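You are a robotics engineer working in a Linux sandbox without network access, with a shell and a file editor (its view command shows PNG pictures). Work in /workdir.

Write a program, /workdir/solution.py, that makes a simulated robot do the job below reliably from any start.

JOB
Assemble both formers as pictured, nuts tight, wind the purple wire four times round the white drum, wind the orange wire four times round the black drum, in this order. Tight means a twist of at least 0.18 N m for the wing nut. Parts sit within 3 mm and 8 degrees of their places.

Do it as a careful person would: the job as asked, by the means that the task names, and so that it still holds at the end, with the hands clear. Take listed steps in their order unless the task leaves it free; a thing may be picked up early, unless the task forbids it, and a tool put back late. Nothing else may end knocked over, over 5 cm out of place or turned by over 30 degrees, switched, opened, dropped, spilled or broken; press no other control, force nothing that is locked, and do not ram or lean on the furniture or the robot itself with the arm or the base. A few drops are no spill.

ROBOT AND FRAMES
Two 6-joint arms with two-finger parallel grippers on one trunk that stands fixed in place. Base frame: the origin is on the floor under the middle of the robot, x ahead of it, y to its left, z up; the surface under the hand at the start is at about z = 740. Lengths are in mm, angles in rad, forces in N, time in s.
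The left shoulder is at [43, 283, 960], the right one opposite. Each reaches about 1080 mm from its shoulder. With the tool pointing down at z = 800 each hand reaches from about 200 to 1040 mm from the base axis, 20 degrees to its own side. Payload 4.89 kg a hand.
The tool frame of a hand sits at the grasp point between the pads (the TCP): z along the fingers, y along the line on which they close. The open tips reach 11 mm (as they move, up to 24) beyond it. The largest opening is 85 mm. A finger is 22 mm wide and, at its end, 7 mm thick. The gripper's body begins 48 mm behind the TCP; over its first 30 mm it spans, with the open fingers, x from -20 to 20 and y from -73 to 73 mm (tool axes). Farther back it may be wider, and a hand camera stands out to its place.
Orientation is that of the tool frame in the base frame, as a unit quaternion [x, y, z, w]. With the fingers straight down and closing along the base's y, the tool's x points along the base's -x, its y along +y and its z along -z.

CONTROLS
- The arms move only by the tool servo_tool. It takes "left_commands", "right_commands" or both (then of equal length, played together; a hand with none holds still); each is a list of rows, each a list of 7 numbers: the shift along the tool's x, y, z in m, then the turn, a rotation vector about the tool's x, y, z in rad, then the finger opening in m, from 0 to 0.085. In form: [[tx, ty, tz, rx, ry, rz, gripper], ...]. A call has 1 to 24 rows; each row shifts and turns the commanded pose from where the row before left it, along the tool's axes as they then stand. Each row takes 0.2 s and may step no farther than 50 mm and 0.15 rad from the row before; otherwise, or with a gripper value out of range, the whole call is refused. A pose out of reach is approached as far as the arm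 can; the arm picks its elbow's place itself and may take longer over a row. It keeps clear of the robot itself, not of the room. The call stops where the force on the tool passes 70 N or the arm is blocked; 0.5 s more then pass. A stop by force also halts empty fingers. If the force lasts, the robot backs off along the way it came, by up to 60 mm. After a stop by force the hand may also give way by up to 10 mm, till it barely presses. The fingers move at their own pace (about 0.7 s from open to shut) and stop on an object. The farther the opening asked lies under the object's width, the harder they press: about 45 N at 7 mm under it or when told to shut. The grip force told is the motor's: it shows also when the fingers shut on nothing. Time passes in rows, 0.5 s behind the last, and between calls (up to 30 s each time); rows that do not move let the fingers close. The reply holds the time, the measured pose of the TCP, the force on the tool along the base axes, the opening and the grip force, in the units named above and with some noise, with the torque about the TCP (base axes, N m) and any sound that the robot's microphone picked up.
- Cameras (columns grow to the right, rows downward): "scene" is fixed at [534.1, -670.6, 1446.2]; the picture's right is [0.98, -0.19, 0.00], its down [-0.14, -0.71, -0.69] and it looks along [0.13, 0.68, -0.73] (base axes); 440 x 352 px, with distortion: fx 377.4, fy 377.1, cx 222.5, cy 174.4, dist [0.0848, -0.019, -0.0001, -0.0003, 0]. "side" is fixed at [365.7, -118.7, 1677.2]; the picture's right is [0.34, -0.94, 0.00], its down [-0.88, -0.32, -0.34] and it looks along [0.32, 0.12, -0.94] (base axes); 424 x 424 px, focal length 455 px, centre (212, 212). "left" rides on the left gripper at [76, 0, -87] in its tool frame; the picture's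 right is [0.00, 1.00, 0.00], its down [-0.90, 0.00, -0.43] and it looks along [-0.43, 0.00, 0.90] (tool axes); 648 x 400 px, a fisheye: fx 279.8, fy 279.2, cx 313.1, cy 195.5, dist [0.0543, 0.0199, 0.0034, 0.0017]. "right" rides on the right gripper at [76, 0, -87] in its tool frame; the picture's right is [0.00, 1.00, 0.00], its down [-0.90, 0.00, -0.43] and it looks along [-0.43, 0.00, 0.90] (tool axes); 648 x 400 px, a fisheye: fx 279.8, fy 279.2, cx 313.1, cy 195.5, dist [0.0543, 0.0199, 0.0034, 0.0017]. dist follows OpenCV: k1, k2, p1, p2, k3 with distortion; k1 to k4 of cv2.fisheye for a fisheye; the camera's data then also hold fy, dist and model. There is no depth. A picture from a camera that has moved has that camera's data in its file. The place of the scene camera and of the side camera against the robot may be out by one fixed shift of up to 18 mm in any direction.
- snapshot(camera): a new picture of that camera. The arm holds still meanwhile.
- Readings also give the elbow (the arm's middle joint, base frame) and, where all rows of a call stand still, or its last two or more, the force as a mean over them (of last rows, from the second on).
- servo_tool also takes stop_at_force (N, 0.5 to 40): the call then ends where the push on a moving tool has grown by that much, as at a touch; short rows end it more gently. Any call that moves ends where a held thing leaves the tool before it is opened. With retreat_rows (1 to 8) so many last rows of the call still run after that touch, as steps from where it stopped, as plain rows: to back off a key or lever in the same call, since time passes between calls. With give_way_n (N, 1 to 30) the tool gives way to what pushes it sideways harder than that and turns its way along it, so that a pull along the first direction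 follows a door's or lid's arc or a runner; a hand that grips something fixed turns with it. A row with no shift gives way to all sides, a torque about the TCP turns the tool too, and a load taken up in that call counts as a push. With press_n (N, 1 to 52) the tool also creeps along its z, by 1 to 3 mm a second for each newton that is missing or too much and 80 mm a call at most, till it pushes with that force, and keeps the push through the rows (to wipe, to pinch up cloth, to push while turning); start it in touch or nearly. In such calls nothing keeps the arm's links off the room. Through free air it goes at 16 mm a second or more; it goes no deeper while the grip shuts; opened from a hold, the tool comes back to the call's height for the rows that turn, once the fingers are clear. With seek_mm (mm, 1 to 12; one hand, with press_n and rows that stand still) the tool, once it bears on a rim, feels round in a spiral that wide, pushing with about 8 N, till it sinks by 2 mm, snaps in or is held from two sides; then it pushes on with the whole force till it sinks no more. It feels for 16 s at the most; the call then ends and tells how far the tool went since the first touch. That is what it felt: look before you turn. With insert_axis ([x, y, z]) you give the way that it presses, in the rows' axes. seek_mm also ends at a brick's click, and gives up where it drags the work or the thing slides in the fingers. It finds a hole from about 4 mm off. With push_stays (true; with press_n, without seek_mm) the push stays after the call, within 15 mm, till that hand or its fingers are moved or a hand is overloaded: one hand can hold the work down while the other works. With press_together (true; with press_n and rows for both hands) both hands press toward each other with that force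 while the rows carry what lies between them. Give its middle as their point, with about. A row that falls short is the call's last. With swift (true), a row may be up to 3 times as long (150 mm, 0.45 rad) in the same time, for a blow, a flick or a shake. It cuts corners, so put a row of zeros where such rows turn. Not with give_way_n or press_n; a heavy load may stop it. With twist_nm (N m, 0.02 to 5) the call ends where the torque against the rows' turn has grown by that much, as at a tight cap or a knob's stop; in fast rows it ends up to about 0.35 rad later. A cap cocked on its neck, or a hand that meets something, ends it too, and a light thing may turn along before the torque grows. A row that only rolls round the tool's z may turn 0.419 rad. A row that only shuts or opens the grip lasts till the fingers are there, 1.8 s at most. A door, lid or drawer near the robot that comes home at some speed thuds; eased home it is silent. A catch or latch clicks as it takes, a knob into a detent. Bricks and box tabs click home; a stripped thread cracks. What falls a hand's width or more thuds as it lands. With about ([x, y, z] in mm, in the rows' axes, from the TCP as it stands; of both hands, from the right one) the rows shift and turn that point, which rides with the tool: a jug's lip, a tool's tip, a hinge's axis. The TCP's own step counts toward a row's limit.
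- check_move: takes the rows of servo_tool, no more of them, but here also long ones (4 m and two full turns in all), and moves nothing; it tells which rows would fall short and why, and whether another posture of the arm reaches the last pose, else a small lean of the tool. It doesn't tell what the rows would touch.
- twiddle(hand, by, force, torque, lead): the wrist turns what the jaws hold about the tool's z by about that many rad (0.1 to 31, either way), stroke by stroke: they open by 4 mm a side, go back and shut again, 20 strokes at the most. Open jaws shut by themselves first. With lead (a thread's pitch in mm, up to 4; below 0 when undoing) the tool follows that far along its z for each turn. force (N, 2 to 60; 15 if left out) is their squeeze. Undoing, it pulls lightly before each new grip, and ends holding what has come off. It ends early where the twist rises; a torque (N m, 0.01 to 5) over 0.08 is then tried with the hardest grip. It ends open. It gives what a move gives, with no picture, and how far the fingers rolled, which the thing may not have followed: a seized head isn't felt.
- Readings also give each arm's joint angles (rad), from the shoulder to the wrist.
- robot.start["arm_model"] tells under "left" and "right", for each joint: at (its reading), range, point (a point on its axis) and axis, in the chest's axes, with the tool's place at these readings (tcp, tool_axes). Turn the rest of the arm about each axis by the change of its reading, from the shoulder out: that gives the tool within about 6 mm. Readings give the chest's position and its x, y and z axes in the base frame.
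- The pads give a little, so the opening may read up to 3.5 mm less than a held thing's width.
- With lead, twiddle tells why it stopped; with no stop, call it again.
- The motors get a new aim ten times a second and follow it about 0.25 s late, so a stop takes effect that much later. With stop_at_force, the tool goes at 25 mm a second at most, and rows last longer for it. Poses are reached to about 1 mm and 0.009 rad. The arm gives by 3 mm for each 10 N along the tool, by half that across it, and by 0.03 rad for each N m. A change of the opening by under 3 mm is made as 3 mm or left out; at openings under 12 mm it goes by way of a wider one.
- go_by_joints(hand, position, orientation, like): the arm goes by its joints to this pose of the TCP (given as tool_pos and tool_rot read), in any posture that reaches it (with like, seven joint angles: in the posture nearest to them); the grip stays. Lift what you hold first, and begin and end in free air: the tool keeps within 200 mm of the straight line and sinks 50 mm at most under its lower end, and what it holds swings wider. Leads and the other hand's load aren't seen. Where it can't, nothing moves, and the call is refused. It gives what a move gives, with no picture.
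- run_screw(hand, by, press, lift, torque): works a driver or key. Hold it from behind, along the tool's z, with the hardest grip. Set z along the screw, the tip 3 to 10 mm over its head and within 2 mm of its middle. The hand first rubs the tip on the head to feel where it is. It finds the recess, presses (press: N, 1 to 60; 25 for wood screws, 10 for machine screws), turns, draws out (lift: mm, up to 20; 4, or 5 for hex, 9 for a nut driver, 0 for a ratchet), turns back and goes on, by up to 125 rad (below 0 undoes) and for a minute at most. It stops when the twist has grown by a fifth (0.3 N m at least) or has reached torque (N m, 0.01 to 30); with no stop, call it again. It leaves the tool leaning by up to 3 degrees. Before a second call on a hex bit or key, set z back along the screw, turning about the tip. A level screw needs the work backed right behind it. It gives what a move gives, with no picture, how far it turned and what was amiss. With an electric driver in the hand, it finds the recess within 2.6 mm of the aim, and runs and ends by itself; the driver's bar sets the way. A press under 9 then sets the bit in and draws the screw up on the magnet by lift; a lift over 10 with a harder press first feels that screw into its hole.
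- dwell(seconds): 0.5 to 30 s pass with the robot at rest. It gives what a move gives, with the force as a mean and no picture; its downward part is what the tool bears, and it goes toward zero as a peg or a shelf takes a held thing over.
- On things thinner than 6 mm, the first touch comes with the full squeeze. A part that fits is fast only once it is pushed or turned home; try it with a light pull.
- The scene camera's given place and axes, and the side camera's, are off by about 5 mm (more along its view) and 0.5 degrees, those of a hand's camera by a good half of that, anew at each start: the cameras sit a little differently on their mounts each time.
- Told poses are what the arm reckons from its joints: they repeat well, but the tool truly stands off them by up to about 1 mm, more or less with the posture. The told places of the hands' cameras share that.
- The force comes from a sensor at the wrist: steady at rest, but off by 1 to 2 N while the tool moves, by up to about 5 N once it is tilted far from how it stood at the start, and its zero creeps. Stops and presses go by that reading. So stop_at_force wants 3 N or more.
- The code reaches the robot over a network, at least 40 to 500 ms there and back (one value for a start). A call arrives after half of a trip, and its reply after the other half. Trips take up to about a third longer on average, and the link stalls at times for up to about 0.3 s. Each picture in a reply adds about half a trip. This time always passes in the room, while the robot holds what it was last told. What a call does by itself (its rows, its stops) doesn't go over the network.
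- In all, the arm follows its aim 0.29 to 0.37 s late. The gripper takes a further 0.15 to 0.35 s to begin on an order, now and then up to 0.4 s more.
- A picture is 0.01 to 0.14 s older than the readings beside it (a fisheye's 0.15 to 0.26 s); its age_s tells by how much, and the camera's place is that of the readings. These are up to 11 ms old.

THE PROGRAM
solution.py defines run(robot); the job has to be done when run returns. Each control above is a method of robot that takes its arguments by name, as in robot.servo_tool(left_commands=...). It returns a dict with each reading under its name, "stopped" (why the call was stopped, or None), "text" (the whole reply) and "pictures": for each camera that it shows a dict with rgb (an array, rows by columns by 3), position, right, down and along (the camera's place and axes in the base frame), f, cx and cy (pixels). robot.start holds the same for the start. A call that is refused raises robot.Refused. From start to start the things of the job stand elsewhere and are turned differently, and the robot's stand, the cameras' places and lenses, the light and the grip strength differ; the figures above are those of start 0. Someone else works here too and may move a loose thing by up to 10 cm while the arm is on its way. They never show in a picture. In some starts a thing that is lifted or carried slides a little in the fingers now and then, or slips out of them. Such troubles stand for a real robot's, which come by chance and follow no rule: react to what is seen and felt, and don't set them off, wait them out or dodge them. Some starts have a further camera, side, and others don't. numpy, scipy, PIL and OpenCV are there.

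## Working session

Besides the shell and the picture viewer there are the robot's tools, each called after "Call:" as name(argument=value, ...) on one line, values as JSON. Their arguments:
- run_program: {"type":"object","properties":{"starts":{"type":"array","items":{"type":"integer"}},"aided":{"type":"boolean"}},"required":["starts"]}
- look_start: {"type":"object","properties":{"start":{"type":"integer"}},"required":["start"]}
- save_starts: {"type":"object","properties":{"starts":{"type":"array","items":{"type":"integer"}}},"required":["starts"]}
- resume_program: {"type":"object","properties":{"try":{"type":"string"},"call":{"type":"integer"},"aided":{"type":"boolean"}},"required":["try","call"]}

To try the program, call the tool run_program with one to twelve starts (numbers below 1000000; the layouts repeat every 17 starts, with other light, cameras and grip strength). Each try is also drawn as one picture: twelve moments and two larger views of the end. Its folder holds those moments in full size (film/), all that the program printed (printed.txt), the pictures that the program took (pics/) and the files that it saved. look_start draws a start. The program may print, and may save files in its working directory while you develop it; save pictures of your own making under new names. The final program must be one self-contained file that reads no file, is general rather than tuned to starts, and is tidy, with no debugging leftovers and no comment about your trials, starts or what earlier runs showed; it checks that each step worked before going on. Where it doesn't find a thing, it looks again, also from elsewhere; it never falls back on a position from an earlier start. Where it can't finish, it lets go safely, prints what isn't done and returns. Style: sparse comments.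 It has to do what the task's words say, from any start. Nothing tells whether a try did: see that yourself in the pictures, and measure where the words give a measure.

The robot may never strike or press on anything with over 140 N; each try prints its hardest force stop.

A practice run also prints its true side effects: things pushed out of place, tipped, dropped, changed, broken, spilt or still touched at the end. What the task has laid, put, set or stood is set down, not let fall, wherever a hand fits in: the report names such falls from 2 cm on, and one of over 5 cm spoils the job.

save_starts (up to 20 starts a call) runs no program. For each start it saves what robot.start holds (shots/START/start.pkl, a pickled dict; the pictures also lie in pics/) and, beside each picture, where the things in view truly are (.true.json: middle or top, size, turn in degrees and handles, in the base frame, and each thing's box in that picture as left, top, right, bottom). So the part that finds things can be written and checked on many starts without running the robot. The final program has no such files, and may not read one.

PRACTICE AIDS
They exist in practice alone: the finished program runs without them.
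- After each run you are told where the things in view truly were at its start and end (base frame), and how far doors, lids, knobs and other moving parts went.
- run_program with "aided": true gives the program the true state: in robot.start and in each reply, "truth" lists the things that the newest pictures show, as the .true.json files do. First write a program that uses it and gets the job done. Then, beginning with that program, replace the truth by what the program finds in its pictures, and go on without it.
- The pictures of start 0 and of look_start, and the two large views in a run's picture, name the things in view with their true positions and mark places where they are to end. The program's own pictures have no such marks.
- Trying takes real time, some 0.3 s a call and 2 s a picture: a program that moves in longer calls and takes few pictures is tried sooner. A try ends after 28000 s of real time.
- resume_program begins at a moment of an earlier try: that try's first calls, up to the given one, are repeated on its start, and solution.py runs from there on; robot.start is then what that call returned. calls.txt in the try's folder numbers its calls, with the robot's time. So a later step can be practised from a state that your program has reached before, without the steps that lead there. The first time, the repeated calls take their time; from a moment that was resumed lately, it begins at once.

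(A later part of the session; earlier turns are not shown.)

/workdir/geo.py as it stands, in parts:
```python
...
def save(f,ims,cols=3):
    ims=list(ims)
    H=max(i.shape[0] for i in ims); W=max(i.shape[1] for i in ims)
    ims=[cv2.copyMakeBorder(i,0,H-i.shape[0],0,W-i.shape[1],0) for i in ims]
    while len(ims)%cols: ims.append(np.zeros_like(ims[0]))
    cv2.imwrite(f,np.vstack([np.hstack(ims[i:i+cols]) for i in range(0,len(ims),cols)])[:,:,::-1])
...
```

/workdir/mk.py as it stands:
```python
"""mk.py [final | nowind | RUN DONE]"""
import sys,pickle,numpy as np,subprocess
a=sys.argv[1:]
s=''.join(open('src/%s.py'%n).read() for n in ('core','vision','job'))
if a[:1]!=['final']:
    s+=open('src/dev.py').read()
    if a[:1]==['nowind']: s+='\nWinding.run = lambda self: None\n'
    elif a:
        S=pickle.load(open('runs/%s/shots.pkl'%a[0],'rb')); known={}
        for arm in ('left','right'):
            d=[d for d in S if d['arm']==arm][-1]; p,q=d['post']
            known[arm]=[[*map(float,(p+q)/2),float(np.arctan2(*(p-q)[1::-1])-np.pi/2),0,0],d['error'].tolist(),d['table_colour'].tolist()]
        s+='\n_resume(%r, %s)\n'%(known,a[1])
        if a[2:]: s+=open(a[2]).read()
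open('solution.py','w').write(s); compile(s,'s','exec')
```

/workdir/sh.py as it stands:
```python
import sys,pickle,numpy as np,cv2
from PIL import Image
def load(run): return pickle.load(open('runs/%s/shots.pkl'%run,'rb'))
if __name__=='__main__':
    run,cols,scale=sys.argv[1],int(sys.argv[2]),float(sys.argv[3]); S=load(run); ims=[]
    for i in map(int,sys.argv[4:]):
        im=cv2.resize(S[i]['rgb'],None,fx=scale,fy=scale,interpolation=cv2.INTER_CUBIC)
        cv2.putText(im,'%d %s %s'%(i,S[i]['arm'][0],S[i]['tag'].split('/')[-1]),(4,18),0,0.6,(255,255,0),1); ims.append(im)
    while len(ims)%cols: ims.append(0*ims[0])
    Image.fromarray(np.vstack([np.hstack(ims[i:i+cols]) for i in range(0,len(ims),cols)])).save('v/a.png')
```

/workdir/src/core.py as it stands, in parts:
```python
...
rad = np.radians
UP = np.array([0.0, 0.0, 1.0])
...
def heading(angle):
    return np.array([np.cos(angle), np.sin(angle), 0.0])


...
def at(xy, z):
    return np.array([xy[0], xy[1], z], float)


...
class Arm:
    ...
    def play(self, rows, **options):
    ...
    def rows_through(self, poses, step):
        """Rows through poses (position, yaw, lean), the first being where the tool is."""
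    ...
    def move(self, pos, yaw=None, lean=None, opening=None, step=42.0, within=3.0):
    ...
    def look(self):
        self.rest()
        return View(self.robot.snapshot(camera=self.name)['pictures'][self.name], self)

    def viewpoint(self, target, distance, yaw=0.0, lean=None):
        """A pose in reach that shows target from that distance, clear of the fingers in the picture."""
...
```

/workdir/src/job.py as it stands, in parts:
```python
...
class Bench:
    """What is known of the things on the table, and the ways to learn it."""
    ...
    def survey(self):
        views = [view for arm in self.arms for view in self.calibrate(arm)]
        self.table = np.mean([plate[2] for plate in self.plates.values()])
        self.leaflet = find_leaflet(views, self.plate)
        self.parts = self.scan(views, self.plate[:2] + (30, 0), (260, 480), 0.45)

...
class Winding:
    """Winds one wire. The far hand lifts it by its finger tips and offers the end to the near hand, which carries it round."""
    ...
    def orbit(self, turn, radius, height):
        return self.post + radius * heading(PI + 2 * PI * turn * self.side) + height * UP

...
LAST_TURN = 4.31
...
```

View /workdir/v/a.png

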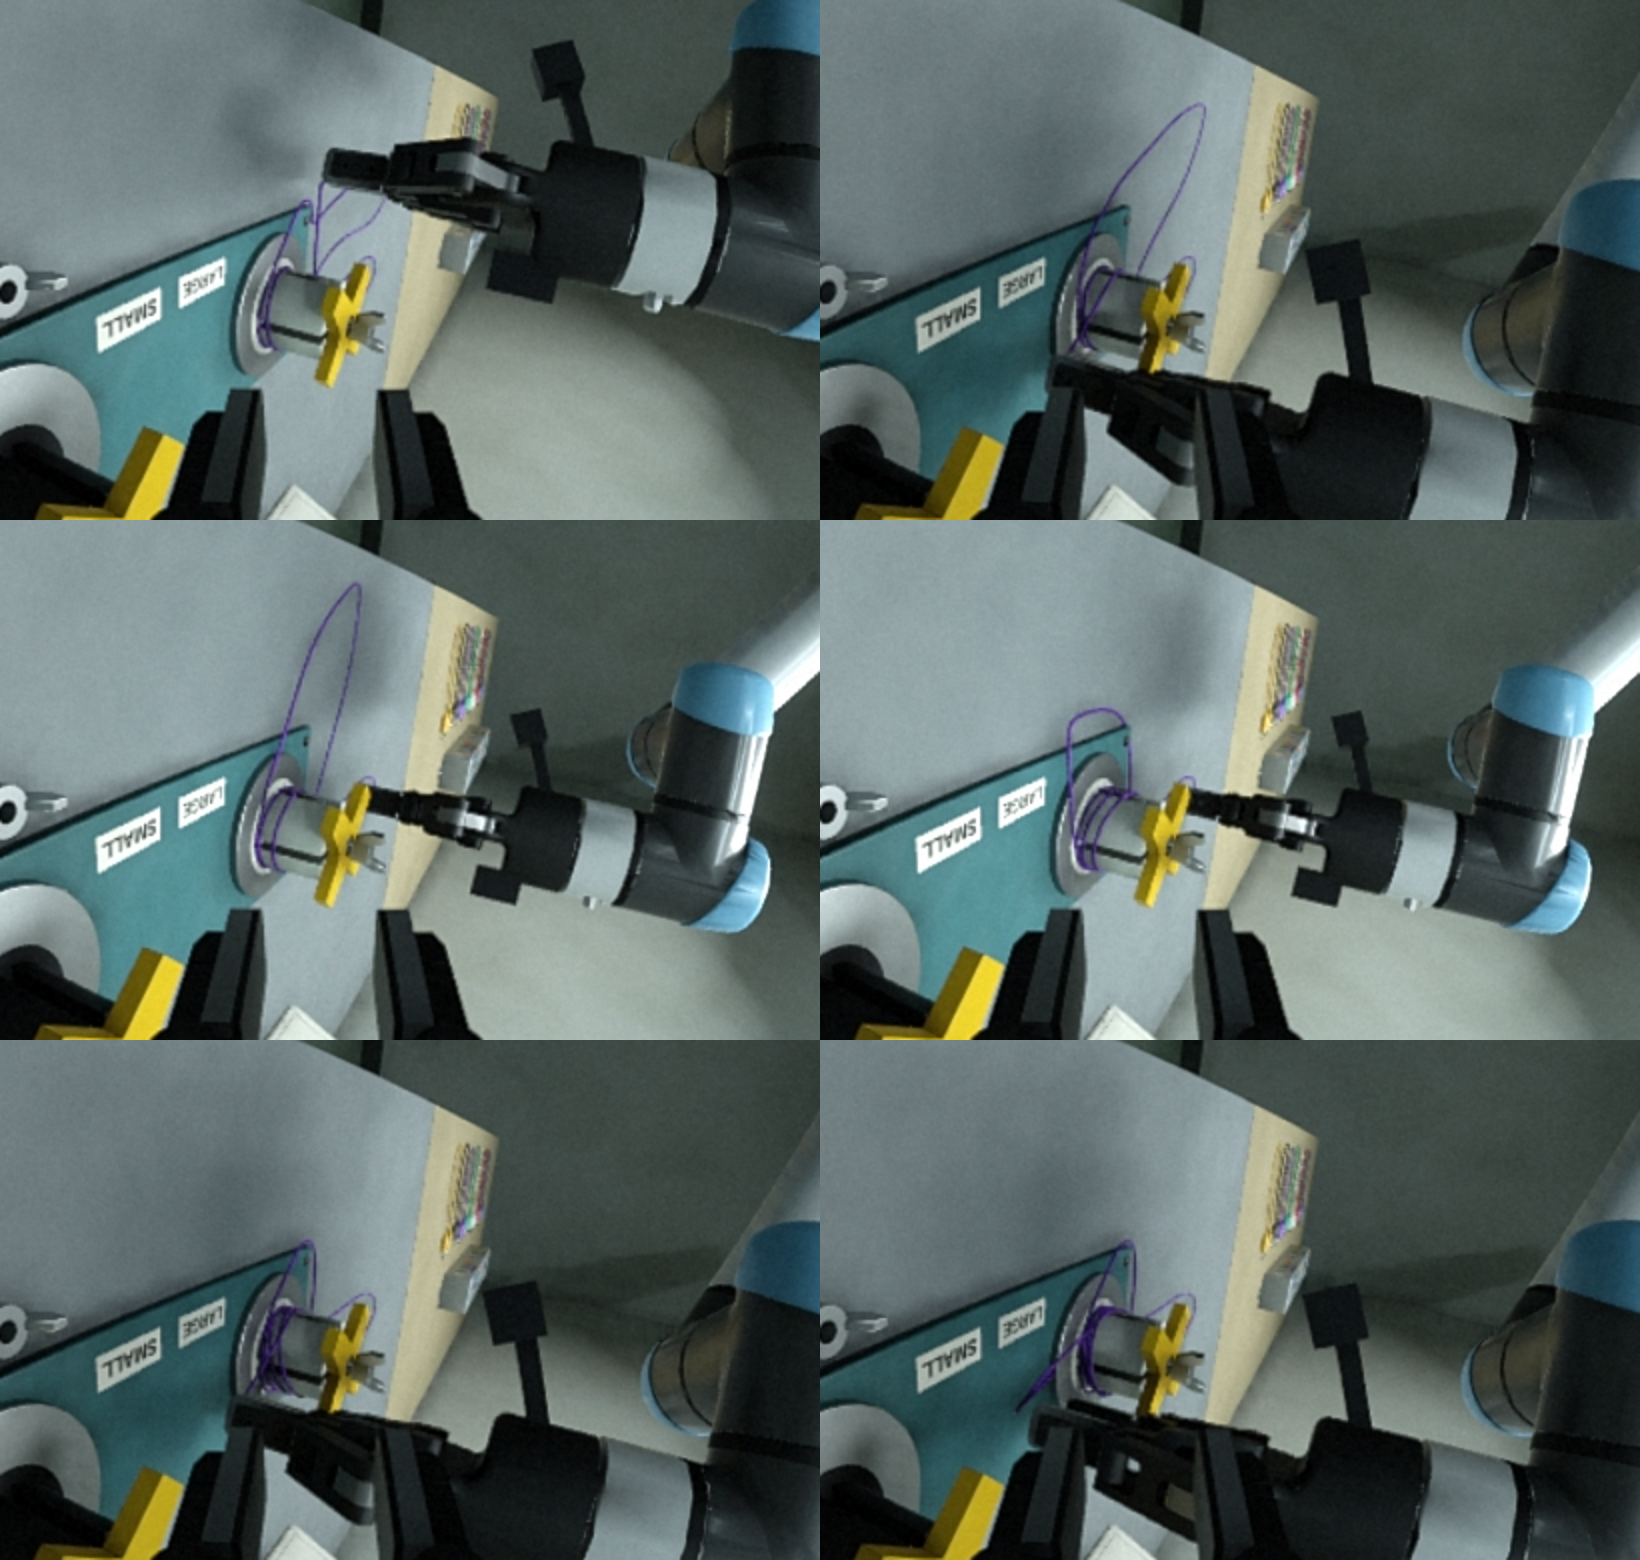

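```bash
cd /workdir && python - <<'E'
import numpy as np
from PIL import Image
from sh import load
fs=['018_start0/pics/215_right','018_start0/pics/220_right','019_start0/pics/225_right','019_start0/pics/232_right','019_start0/pics/238_right','019_start0/pics/250_right']
ims=[np.array(Image.open('runs/%s.png'%f).convert('RGB').crop((255,125,355,245)).resize((400,480),Image.LANCZOS)) for f in fs]
S=load('030_start0')
ims+=[np.array(Image.fromarray(S[i]['rgb']).crop((255,55,375,199)).resize((400,480),Image.LANCZOS)) for i in (0,1)]
Image.fromarray(np.vstack([np.hstack(ims[i:i+4]) for i in range(0,8,4)])).save('v/a.png')
E
```

```text
(no output)
```

View /workdir/v/a.png

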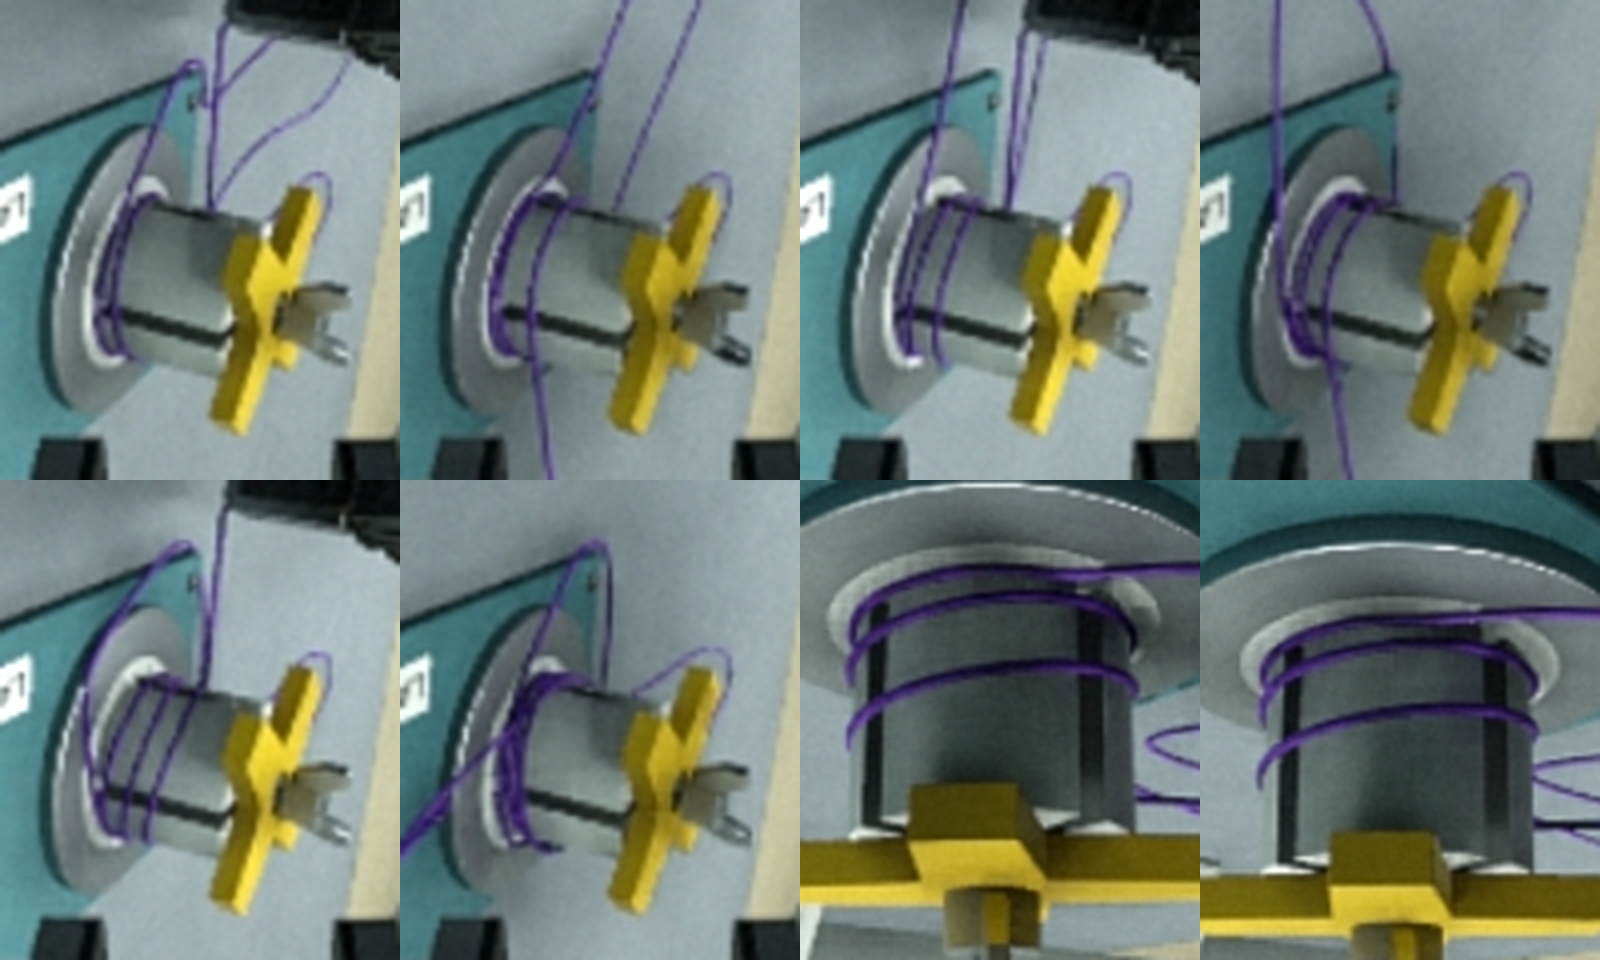

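```bash
cd /workdir && cat > x1.py <<'E'


def _side_view(bench, arm, post, a, d=190, tilt=1.0):
    pose = arm.viewpoint(post + 35 * UP, d, a, tilt * heading(a)[:2])
    arm.move(at(pose[0], 980), pose[1], 0.5 * pose[2], 85.0, within=10); arm.move(*pose, 85.0, within=5)
    arm.look()


def _run(robot):
    bench = Bench(robot); bench.survey()
    w = Winding(bench, bench.formers[0]); arm = w.winder
    _side_view(bench, w.helper, w.post, 2.5, 200, 0.9)
    yaw = -rad(20)
    turns = np.arange(0.055, LAST_TURN + 0.01, 1 / 32)
    poses = [(w.orbit(t, np.interp(t, [0, 0.3, 3.9, 4.2], [104, 96, 96, 86]), 64), yaw, np.zeros(2)) for t in turns]
    rows = arm.rows_through(poses, 42.0)
    arm.play(arm.rows_through(poses[88:79:-1], 42.0))
    w.helper.look()
    w.helper.move(w.helper.pos + (60, -80, 80))
    for i in range(80, len(rows), 2):
        if not arm.play(rows[i:i + 2]) or np.linalg.norm(arm.force) > 45:
            break
        if i in (96, 112):
            w.helper.look()
    w.helper.look()
E
python mk.py 026_start0 6 x1.py
```

```text
(no output)
```

Call:
resume_program(try="029_start0", call=342, aided=true)

```text
start 0: the program ran to its end; ended at 717 s after 8 calls; force stops 0; side effects: purple wire is still touched; picture: runs/031_start0/film.png
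truly, at the start (base frame, mm): white drum middle [861.0, -91.0, 762.0], turned 79.0 degrees; keeper star middle [843.0, 103.0, 744.0], turned -88.0 degrees; black drum middle [856.0, 19.0, 762.0], turned -75.0 degrees; keeper star middle [838.0, -199.0, 744.0], turned 164.0 degrees; wing nut middle [629.0, -172.0, 750.0], turned 90.0 degrees; wing nut middle [558.0, -55.0, 750.0], turned 122.0 degrees; purple wire middle [659.0, 235.0, 741.0]; orange wire middle [662.0, -383.0, 741.0]
truly, at the end (base frame, mm): white drum middle [703.0, 35.0, 776.0], turned 90.0 degrees; keeper star middle [703.0, 35.0, 803.0], turned -90.0 degrees; black drum middle [703.0, -185.0, 776.0], turned -90.0 degrees; keeper star middle [703.0, -185.0, 803.0], turned -180.0 degrees; wing nut middle [703.0, -185.0, 818.0], turned 70.0 degrees; wing nut middle [703.0, 35.0, 818.0], turned -143.0 degrees; purple wire middle [701.0, 134.0, 750.0]; orange wire middle [662.0, -383.0, 741.0]; former leaflet middle [1032.0, -75.0, 873.0], turned -90.0 degrees
Traceback (most recent call last):
  File "solution.py", line 1299, in run
    _run(_Spy(robot))
    ~~~~^^^^^^^^^^^^^
  File "solution.py", line 1325, in _run
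    w.helper.move(w.helper.pos + (60, -80, 80))
    ~~~~~~~~~~~~~^^^^^^^^^^^^^^^^^^^^^^^^^^^^^^
  File "solution.py", line 206, in move
    if not self.follow([goal], step):
           ~~~~~~~~~~~^^^^^^^^^^^^^^
  File "solution.py", line 199, in follow
    return self.play(self.rows_through(poses, step), **options)
           ~~~~~~~~~^^^^^^^^^^^^^^^^^^^^^^^^^^^^^^^^^^^^^^^^^^^
  File "solution.py", line 179, in play
    raise Trouble('the %s hand could not reach its aim' % self.name)
<run_path>.Trouble: the right hand could not reach its aim
ended at 717 s
```

```bash
cd /workdir; grep '#' runs/031_start0/log.txt | grep -v ' r ' | cut -c1-130 | tr -s ' '; python - <<'E'
import numpy as np
from PIL import Image
from sh import load
S=load('031_start0')
ims=[np.array(Image.fromarray(s['rgb']).crop((215,45,415,205)).resize((750,600),Image.LANCZOS))[::-1,::-1] for s in S[:2]]
Image.fromarray(np.hstack(ims)).save('v/a.png')
E
```

```text
 714.1 #5 l servo8 -> [791.3 69.5 802.6] gap 0.0 F [-1.3 8. -0.8] tz -0.19 
 715.2 #6 l dwell -> [791.6 69.4 802.4] gap 0.0 F [-0.5 7.6 -1.2] tz -0.12 
```

View /workdir/v/a.png

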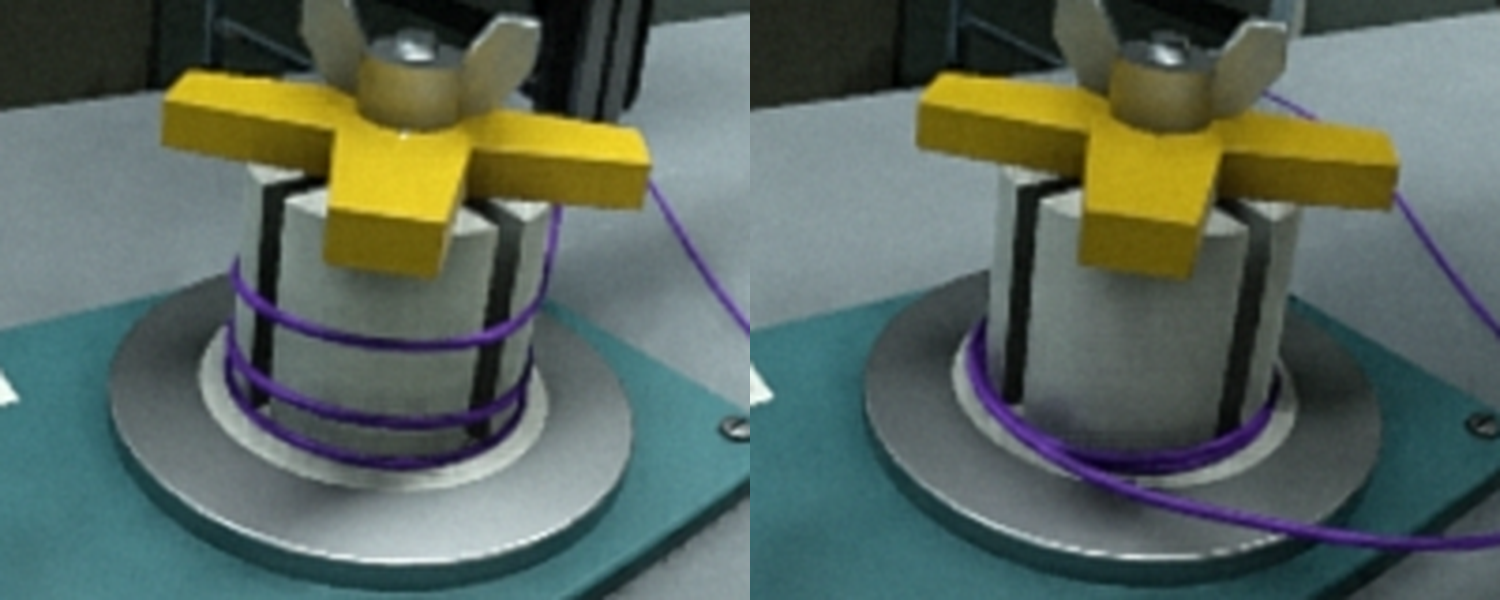

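```bash
cd /workdir && ls && cat src/core.py
```

```text
__pycache__
cal.pkl
crop.py
dat.py
geo.py
layouts.pkl
lg.sh
lib0.py
mk.py
mos.py
pics
runs
sh.py
shots
solution.py
src
start0
t1.py
t10.py
t11.py
t12.py
t13.py
t2.py
t3.py
t4.py
t5.py
t6.py
t7.py
t8.py
t9.py
v
x1.py
"""Assembles two coil formers and winds a wire four times round each drum."""
from dataclasses import dataclass
from functools import partial

import cv2
import numpy as np
from scipy import ndimage
from scipy.optimize import least_squares
from scipy.sparse.csgraph import dijkstra
from scipy.spatial import cKDTree
from scipy.spatial.transform import Rotation

PI = np.pi
rad = np.radians
UP = np.array([0.0, 0.0, 1.0])

# Heights above the table, in mm.
PLATE_TOP, FLANGE_TOP, STUD_TOP = 8.0, 14.0, 82.0
TRAVEL = 150.0


class Trouble(Exception):
    """A step that did not work."""


def wrap(angle, period=2 * PI):
    return (angle + period / 2) % period - period / 2


def heading(angle):
    return np.array([np.cos(angle), np.sin(angle), 0.0])


def about_z(angle):
    return Rotation.from_rotvec([0, 0, angle]).as_matrix()


def at(xy, z):
    return np.array([xy[0], xy[1], z], float)


def attitude(yaw, lean=(0.0, 0.0)):
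    """Tool axes with the fingers down; lean is the way they point, as long as their angle."""
    tip = Rotation.from_rotvec([lean[1], -lean[0], 0]).as_matrix()
    return tip @ about_z(yaw) @ np.diag([-1.0, 1.0, -1.0])


def tip_reach(gap):
    return np.interp(gap, [0, 14, 20, 40, 60, 85], [23.9, 24.4, 24.2, 22.5, 18.9, 10.9])


class View:
    """A picture of a hand camera, with the camera's place corrected by the arm's calibration."""

    def __init__(self, picture, arm):
        self.rgb = picture['rgb'].astype(np.float32)
        self.focal = np.array([picture['f'], picture.get('fy', picture['f'])])
        self.centre = np.array([picture['cx'], picture['cy']])
        self.k = picture['dist']
        self.told_place = np.array(picture['position'], float)
        u, _, v = np.linalg.svd(np.array([picture[a] for a in ('right', 'down', 'along')], float).T)
        self.told_axes = u @ v
        self.tcp, self.tool, self.gap = arm.pos.copy(), arm.rot.copy(), arm.gap
        self.correct(arm.camera_error)
        self.clear = self._clear_of_hand()
        self.balance(arm.table_colour)

    def correct(self, error):
        self.place = self.told_place + self.told_axes @ error[:3]
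        self.axes = self.told_axes @ Rotation.from_rotvec(error[3:]).as_matrix()

    def balance(self, table_colour):
        self.tone = self.rgb * (100 / table_colour).astype(np.float32)

    def _distort(self, t):
        return t * (1 + t**2 * (self.k[0] + t**2 * (self.k[1] + t**2 * (self.k[2] + t**2 * self.k[3]))))

    def project(self, points):
        q = (points - self.place) @ self.axes
        r = np.hypot(q[..., 0], q[..., 1]) + 1e-9
        scale = self._distort(np.arctan2(r, q[..., 2])) / r
        return self.centre + self.focal * q[..., :2] * scale[..., None]

    def rays(self, pixels):
        """Unit rays in the camera's own axes."""
        q = (pixels - self.centre) / self.focal
        r = np.hypot(q[..., 0], q[..., 1]) + 1e-9
        angles = np.linspace(0, 1.6, 400)
        t = np.interp(r, self._distort(angles), angles)
        return np.dstack([q[..., 0] * np.sin(t) / r, q[..., 1] * np.sin(t) / r, np.cos(t)])[0]

    def meet(self, rays, z):
        d = rays @ self.axes.T
        return self.place + d * ((z - self.place[2]) / d[:, 2])[:, None]

    def _clear_of_hand(self):
        rows, cols = np.indices(self.rgb.shape[:2])
        r = np.hypot((cols - self.centre[0]) / self.focal[0], (rows - self.centre[1]) / self.focal[1])
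        clear = (r < 1.1).astype(np.uint8)
        g, tip = self.gap / 2, tip_reach(self.gap)
        pad = [(g, tip), (g + 8, tip), (g + 15, tip - 18), (g + 15, tip - 39), (g, tip - 39)]
        inner = [(g + 4, tip - 39), (g + 16, tip - 39), (26, -75), (8, -75)]
        outer = [(g + 10, tip - 38), (g + 30, tip - 42), (68, -72), (30, -72)]
        palm = [(0, -55), (30, -55), (30, -75), (0, -75)]
        for side in (-1, 1):
            for outline, half in ((pad, 12), (inner, 20), (outer, 15), (palm, 21)):
                corners = np.array([(x, side * y, z) for y, z in outline for x in (-half, half)], float)
                pixels = self.project(self.tcp + corners @ self.tool.T)
                cv2.fillConvexPoly(clear, cv2.convexHull(pixels.round().astype(np.int32)), 0)
        return cv2.erode(clear, np.ones((5, 5), np.uint8), borderValue=0)

    def sample(self, points, image=None):
        """The colours at a two-dimensional array of points, and which of them are in view."""
        pixels = self.project(points).astype(np.float32)
        values = cv2.remap(self.rgb if image is None else image, pixels, None, cv2.INTER_CUBIC)
        return values, cv2.remap(self.clear, pixels, None, cv2.INTER_NEAREST) > 0


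class Arm:
    CAMERA = np.array([76.0, 0.0, -87.0])

    def __init__(self, robot, name):
        self.robot, self.name = robot, name
        self.side = 1.0 if name == 'left' else -1.0
        self.base = np.array([60.0, 420.0 * self.side, 960.0])
        self.camera_error, self.table_colour = np.zeros(6), np.full(3, 125.0)
        self.read(robot.start)
        self.opening = min(self.gap, 85.0)

    def read(self, reply):
        self.reply = reply
        self.pos = np.array(reply[self.name + '_tool_pos'], float)
        self.rot = Rotation.from_quat(reply[self.name + '_tool_rot']).as_matrix()
        self.gap = reply[self.name + '_finger_gap']
        self.force = np.array(reply[self.name + '_force'], float)
        self.twist = reply[self.name + '_ft_torque'][2]
        self.stopped = reply.get('stopped') or ''
        self.yaw, self.lean = self.split(self.pos, self.rot)

    def split(self, pos, rot):
        """The yaw, within half a turn of the arm's plane, and the lean of a tool pose."""
        z = rot[:, 2]
        lean = z[:2] * np.arccos(min(1.0, -z[2])) / max(np.hypot(z[0], z[1]), 1e-9)
        upright = attitude(0.0, lean).T @ rot
        pan = self.posture(pos, rot)[1]
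        return pan + wrap(-np.arctan2(upright[1, 0], upright[0, 0]) - pan), lean

    def posture(self, pos, rot):
        """How far the arm is stretched, the direction of its plane, and the angle of its last joint."""
        wrist = pos - 242 * rot[:, 2] - self.base
        pan = np.arctan2(wrist[1], wrist[0]) + self.side * np.arcsin(min(1.0, 134 / np.hypot(*wrist[:2])))
        link = np.cross(rot[:, 2], heading(pan + PI / 2))
        link /= np.linalg.norm(link)
        joint = wrist - 100 * link
        return np.hypot(joint @ heading(pan), joint[2]), pan, np.arctan2(-link @ rot[:, 1], -link @ rot[:, 0])

    def reaches(self, pos, yaw, lean=(0.0, 0.0)):
        stretch, pan, roll = self.posture(pos, attitude(yaw, lean))
        return 200 < stretch < 807 and abs(roll) < 2.9 and abs(yaw - pan) < PI

    def above(self, pos, z, yaw, lean):
        """A point in reach at height z over pos, drawn towards the shoulder if need be; else None."""
        points = (at(pos[:2] - back * self.outward(pos), z) for back in (0, 10, 20, 30))
        return next((point for point in points if self.reaches(point, yaw, lean)), None)

    def outward(self, point):
        d = point[:2] - self.base[:2]
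        return d / np.linalg.norm(d)

    def pan(self, point):
        return self.posture(at(point, 900), attitude(0.0))[1]

    def play(self, rows, **options):
        for i in range(0, len(rows), 24):
            self.read(self.robot.servo_tool(**{self.name + '_commands': rows[i:i + 24]}, **options))
            if 'left the tool' in self.stopped:
                raise Trouble('what the %s hand held slipped out' % self.name)
            if 'out of reach' in self.reply['text']:
                raise Trouble('the %s hand could not reach its aim' % self.name)
            if self.stopped:
                return False
        return True

    def rows_through(self, poses, step):
        """Rows through poses (position, yaw, lean), the first being where the tool is."""
        rows = []
        for (p0, yaw0, lean0), (p1, yaw1, lean1) in zip(poses, poses[1:]):
            turn = np.hypot(yaw1 - yaw0, np.linalg.norm(lean1 - lean0))
            n = int(max(1, np.ceil(np.linalg.norm(p1 - p0) / step), np.ceil(turn / 0.135)))
            axes = [attitude(yaw0 + (yaw1 - yaw0) * f, lean0 + (lean1 - lean0) * f) for f in np.linspace(0, 1, n + 1)]
            for a, b in zip(axes, axes[1:]):
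                shift = a.T @ (p1 - p0) / n / 1000
                rows.append([*shift, *Rotation.from_matrix(a.T @ b).as_rotvec(), self.opening / 1000])
        return rows

    def follow(self, poses, step=42.0, **options):
        """Goes through poses from the measured one; False if the force stopped it on the way."""
        poses = [(self.pos, self.yaw, self.lean)] + [(np.array(p, float), y, np.array(l, float)) for p, y, l in poses]
        return self.play(self.rows_through(poses, step), **options)

    def move(self, pos, yaw=None, lean=None, opening=None, step=42.0, within=3.0):
        goal = (pos, self.yaw if yaw is None else yaw, self.lean if lean is None else lean)
        if opening is not None:
            self.opening = opening
        for _ in range(3):
            if not self.follow([goal], step):
                raise Trouble('the %s hand was stopped: %s' % (self.name, self.stopped))
            askew = np.hypot(self.yaw - goal[1], np.linalg.norm(self.lean - goal[2]))
            if np.linalg.norm(self.pos - pos) < within and askew < 0.008 + 0.006 * within:
                break

    def rise(self, floor):
        if self.pos[2] < floor - 5:
            top = self.above(self.pos, floor, self.yaw, self.lean)
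            top = at(self.pos[:2] - 40 * self.outward(self.pos), floor) if top is None else top
            knee = at(self.pos, min(self.pos[2] + 25, floor - 2))
            self.follow([(pos, self.yaw, self.lean) for pos in (knee, top)], 25.0)

    def travel(self, pos, yaw, lean, floor, opening=None):
        """Goes to a pose by a way that stays above floor."""
        self.rise(floor)
        if pos[2] < floor - 5:
            self.move(self.above(pos, floor, yaw, lean), yaw, lean, opening, within=8.0)
        self.move(pos, yaw, lean, opening)

    def lower(self, z, force=5.0, step=5.0):
        """Goes straight down to z; False if it touched something first."""
        return self.follow([(at(self.pos, z), self.yaw, self.lean)], step, stop_at_force=force)

    def still(self, rows=2):
        return [[0, 0, 0, 0, 0, 0, self.opening / 1000]] * rows

    def roll(self, angle, pace):
        """Rows that turn the tool about its z, clockwise as seen from above."""
        n = int(abs(angle) / pace) + 1
        return [[0, 0, 0, 0, 0, angle / n, self.opening / 1000]] * n

    def grip(self, opening):
        self.opening = opening
        self.play(self.still(1))

    def rest(self):
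        self.read(self.robot.dwell(seconds=0.5))

    def look(self):
        self.rest()
        return View(self.robot.snapshot(camera=self.name)['pictures'][self.name], self)

    def viewpoint(self, target, distance, yaw=0.0, lean=None):
        """A pose in reach that shows target from that distance, clear of the fingers in the picture."""
        offset = self.CAMERA + distance * np.array([-np.sin(0.2), 0, np.cos(0.2)])
        for extra in rad(np.arange(0, 50, 7)):
            tilt = extra * self.outward(target) + (0 if lean is None else np.asarray(lean))
            pos = target - attitude(yaw, tilt) @ offset
            if self.reaches(pos, yaw, tilt):
                return pos, yaw, tilt
        return None
```

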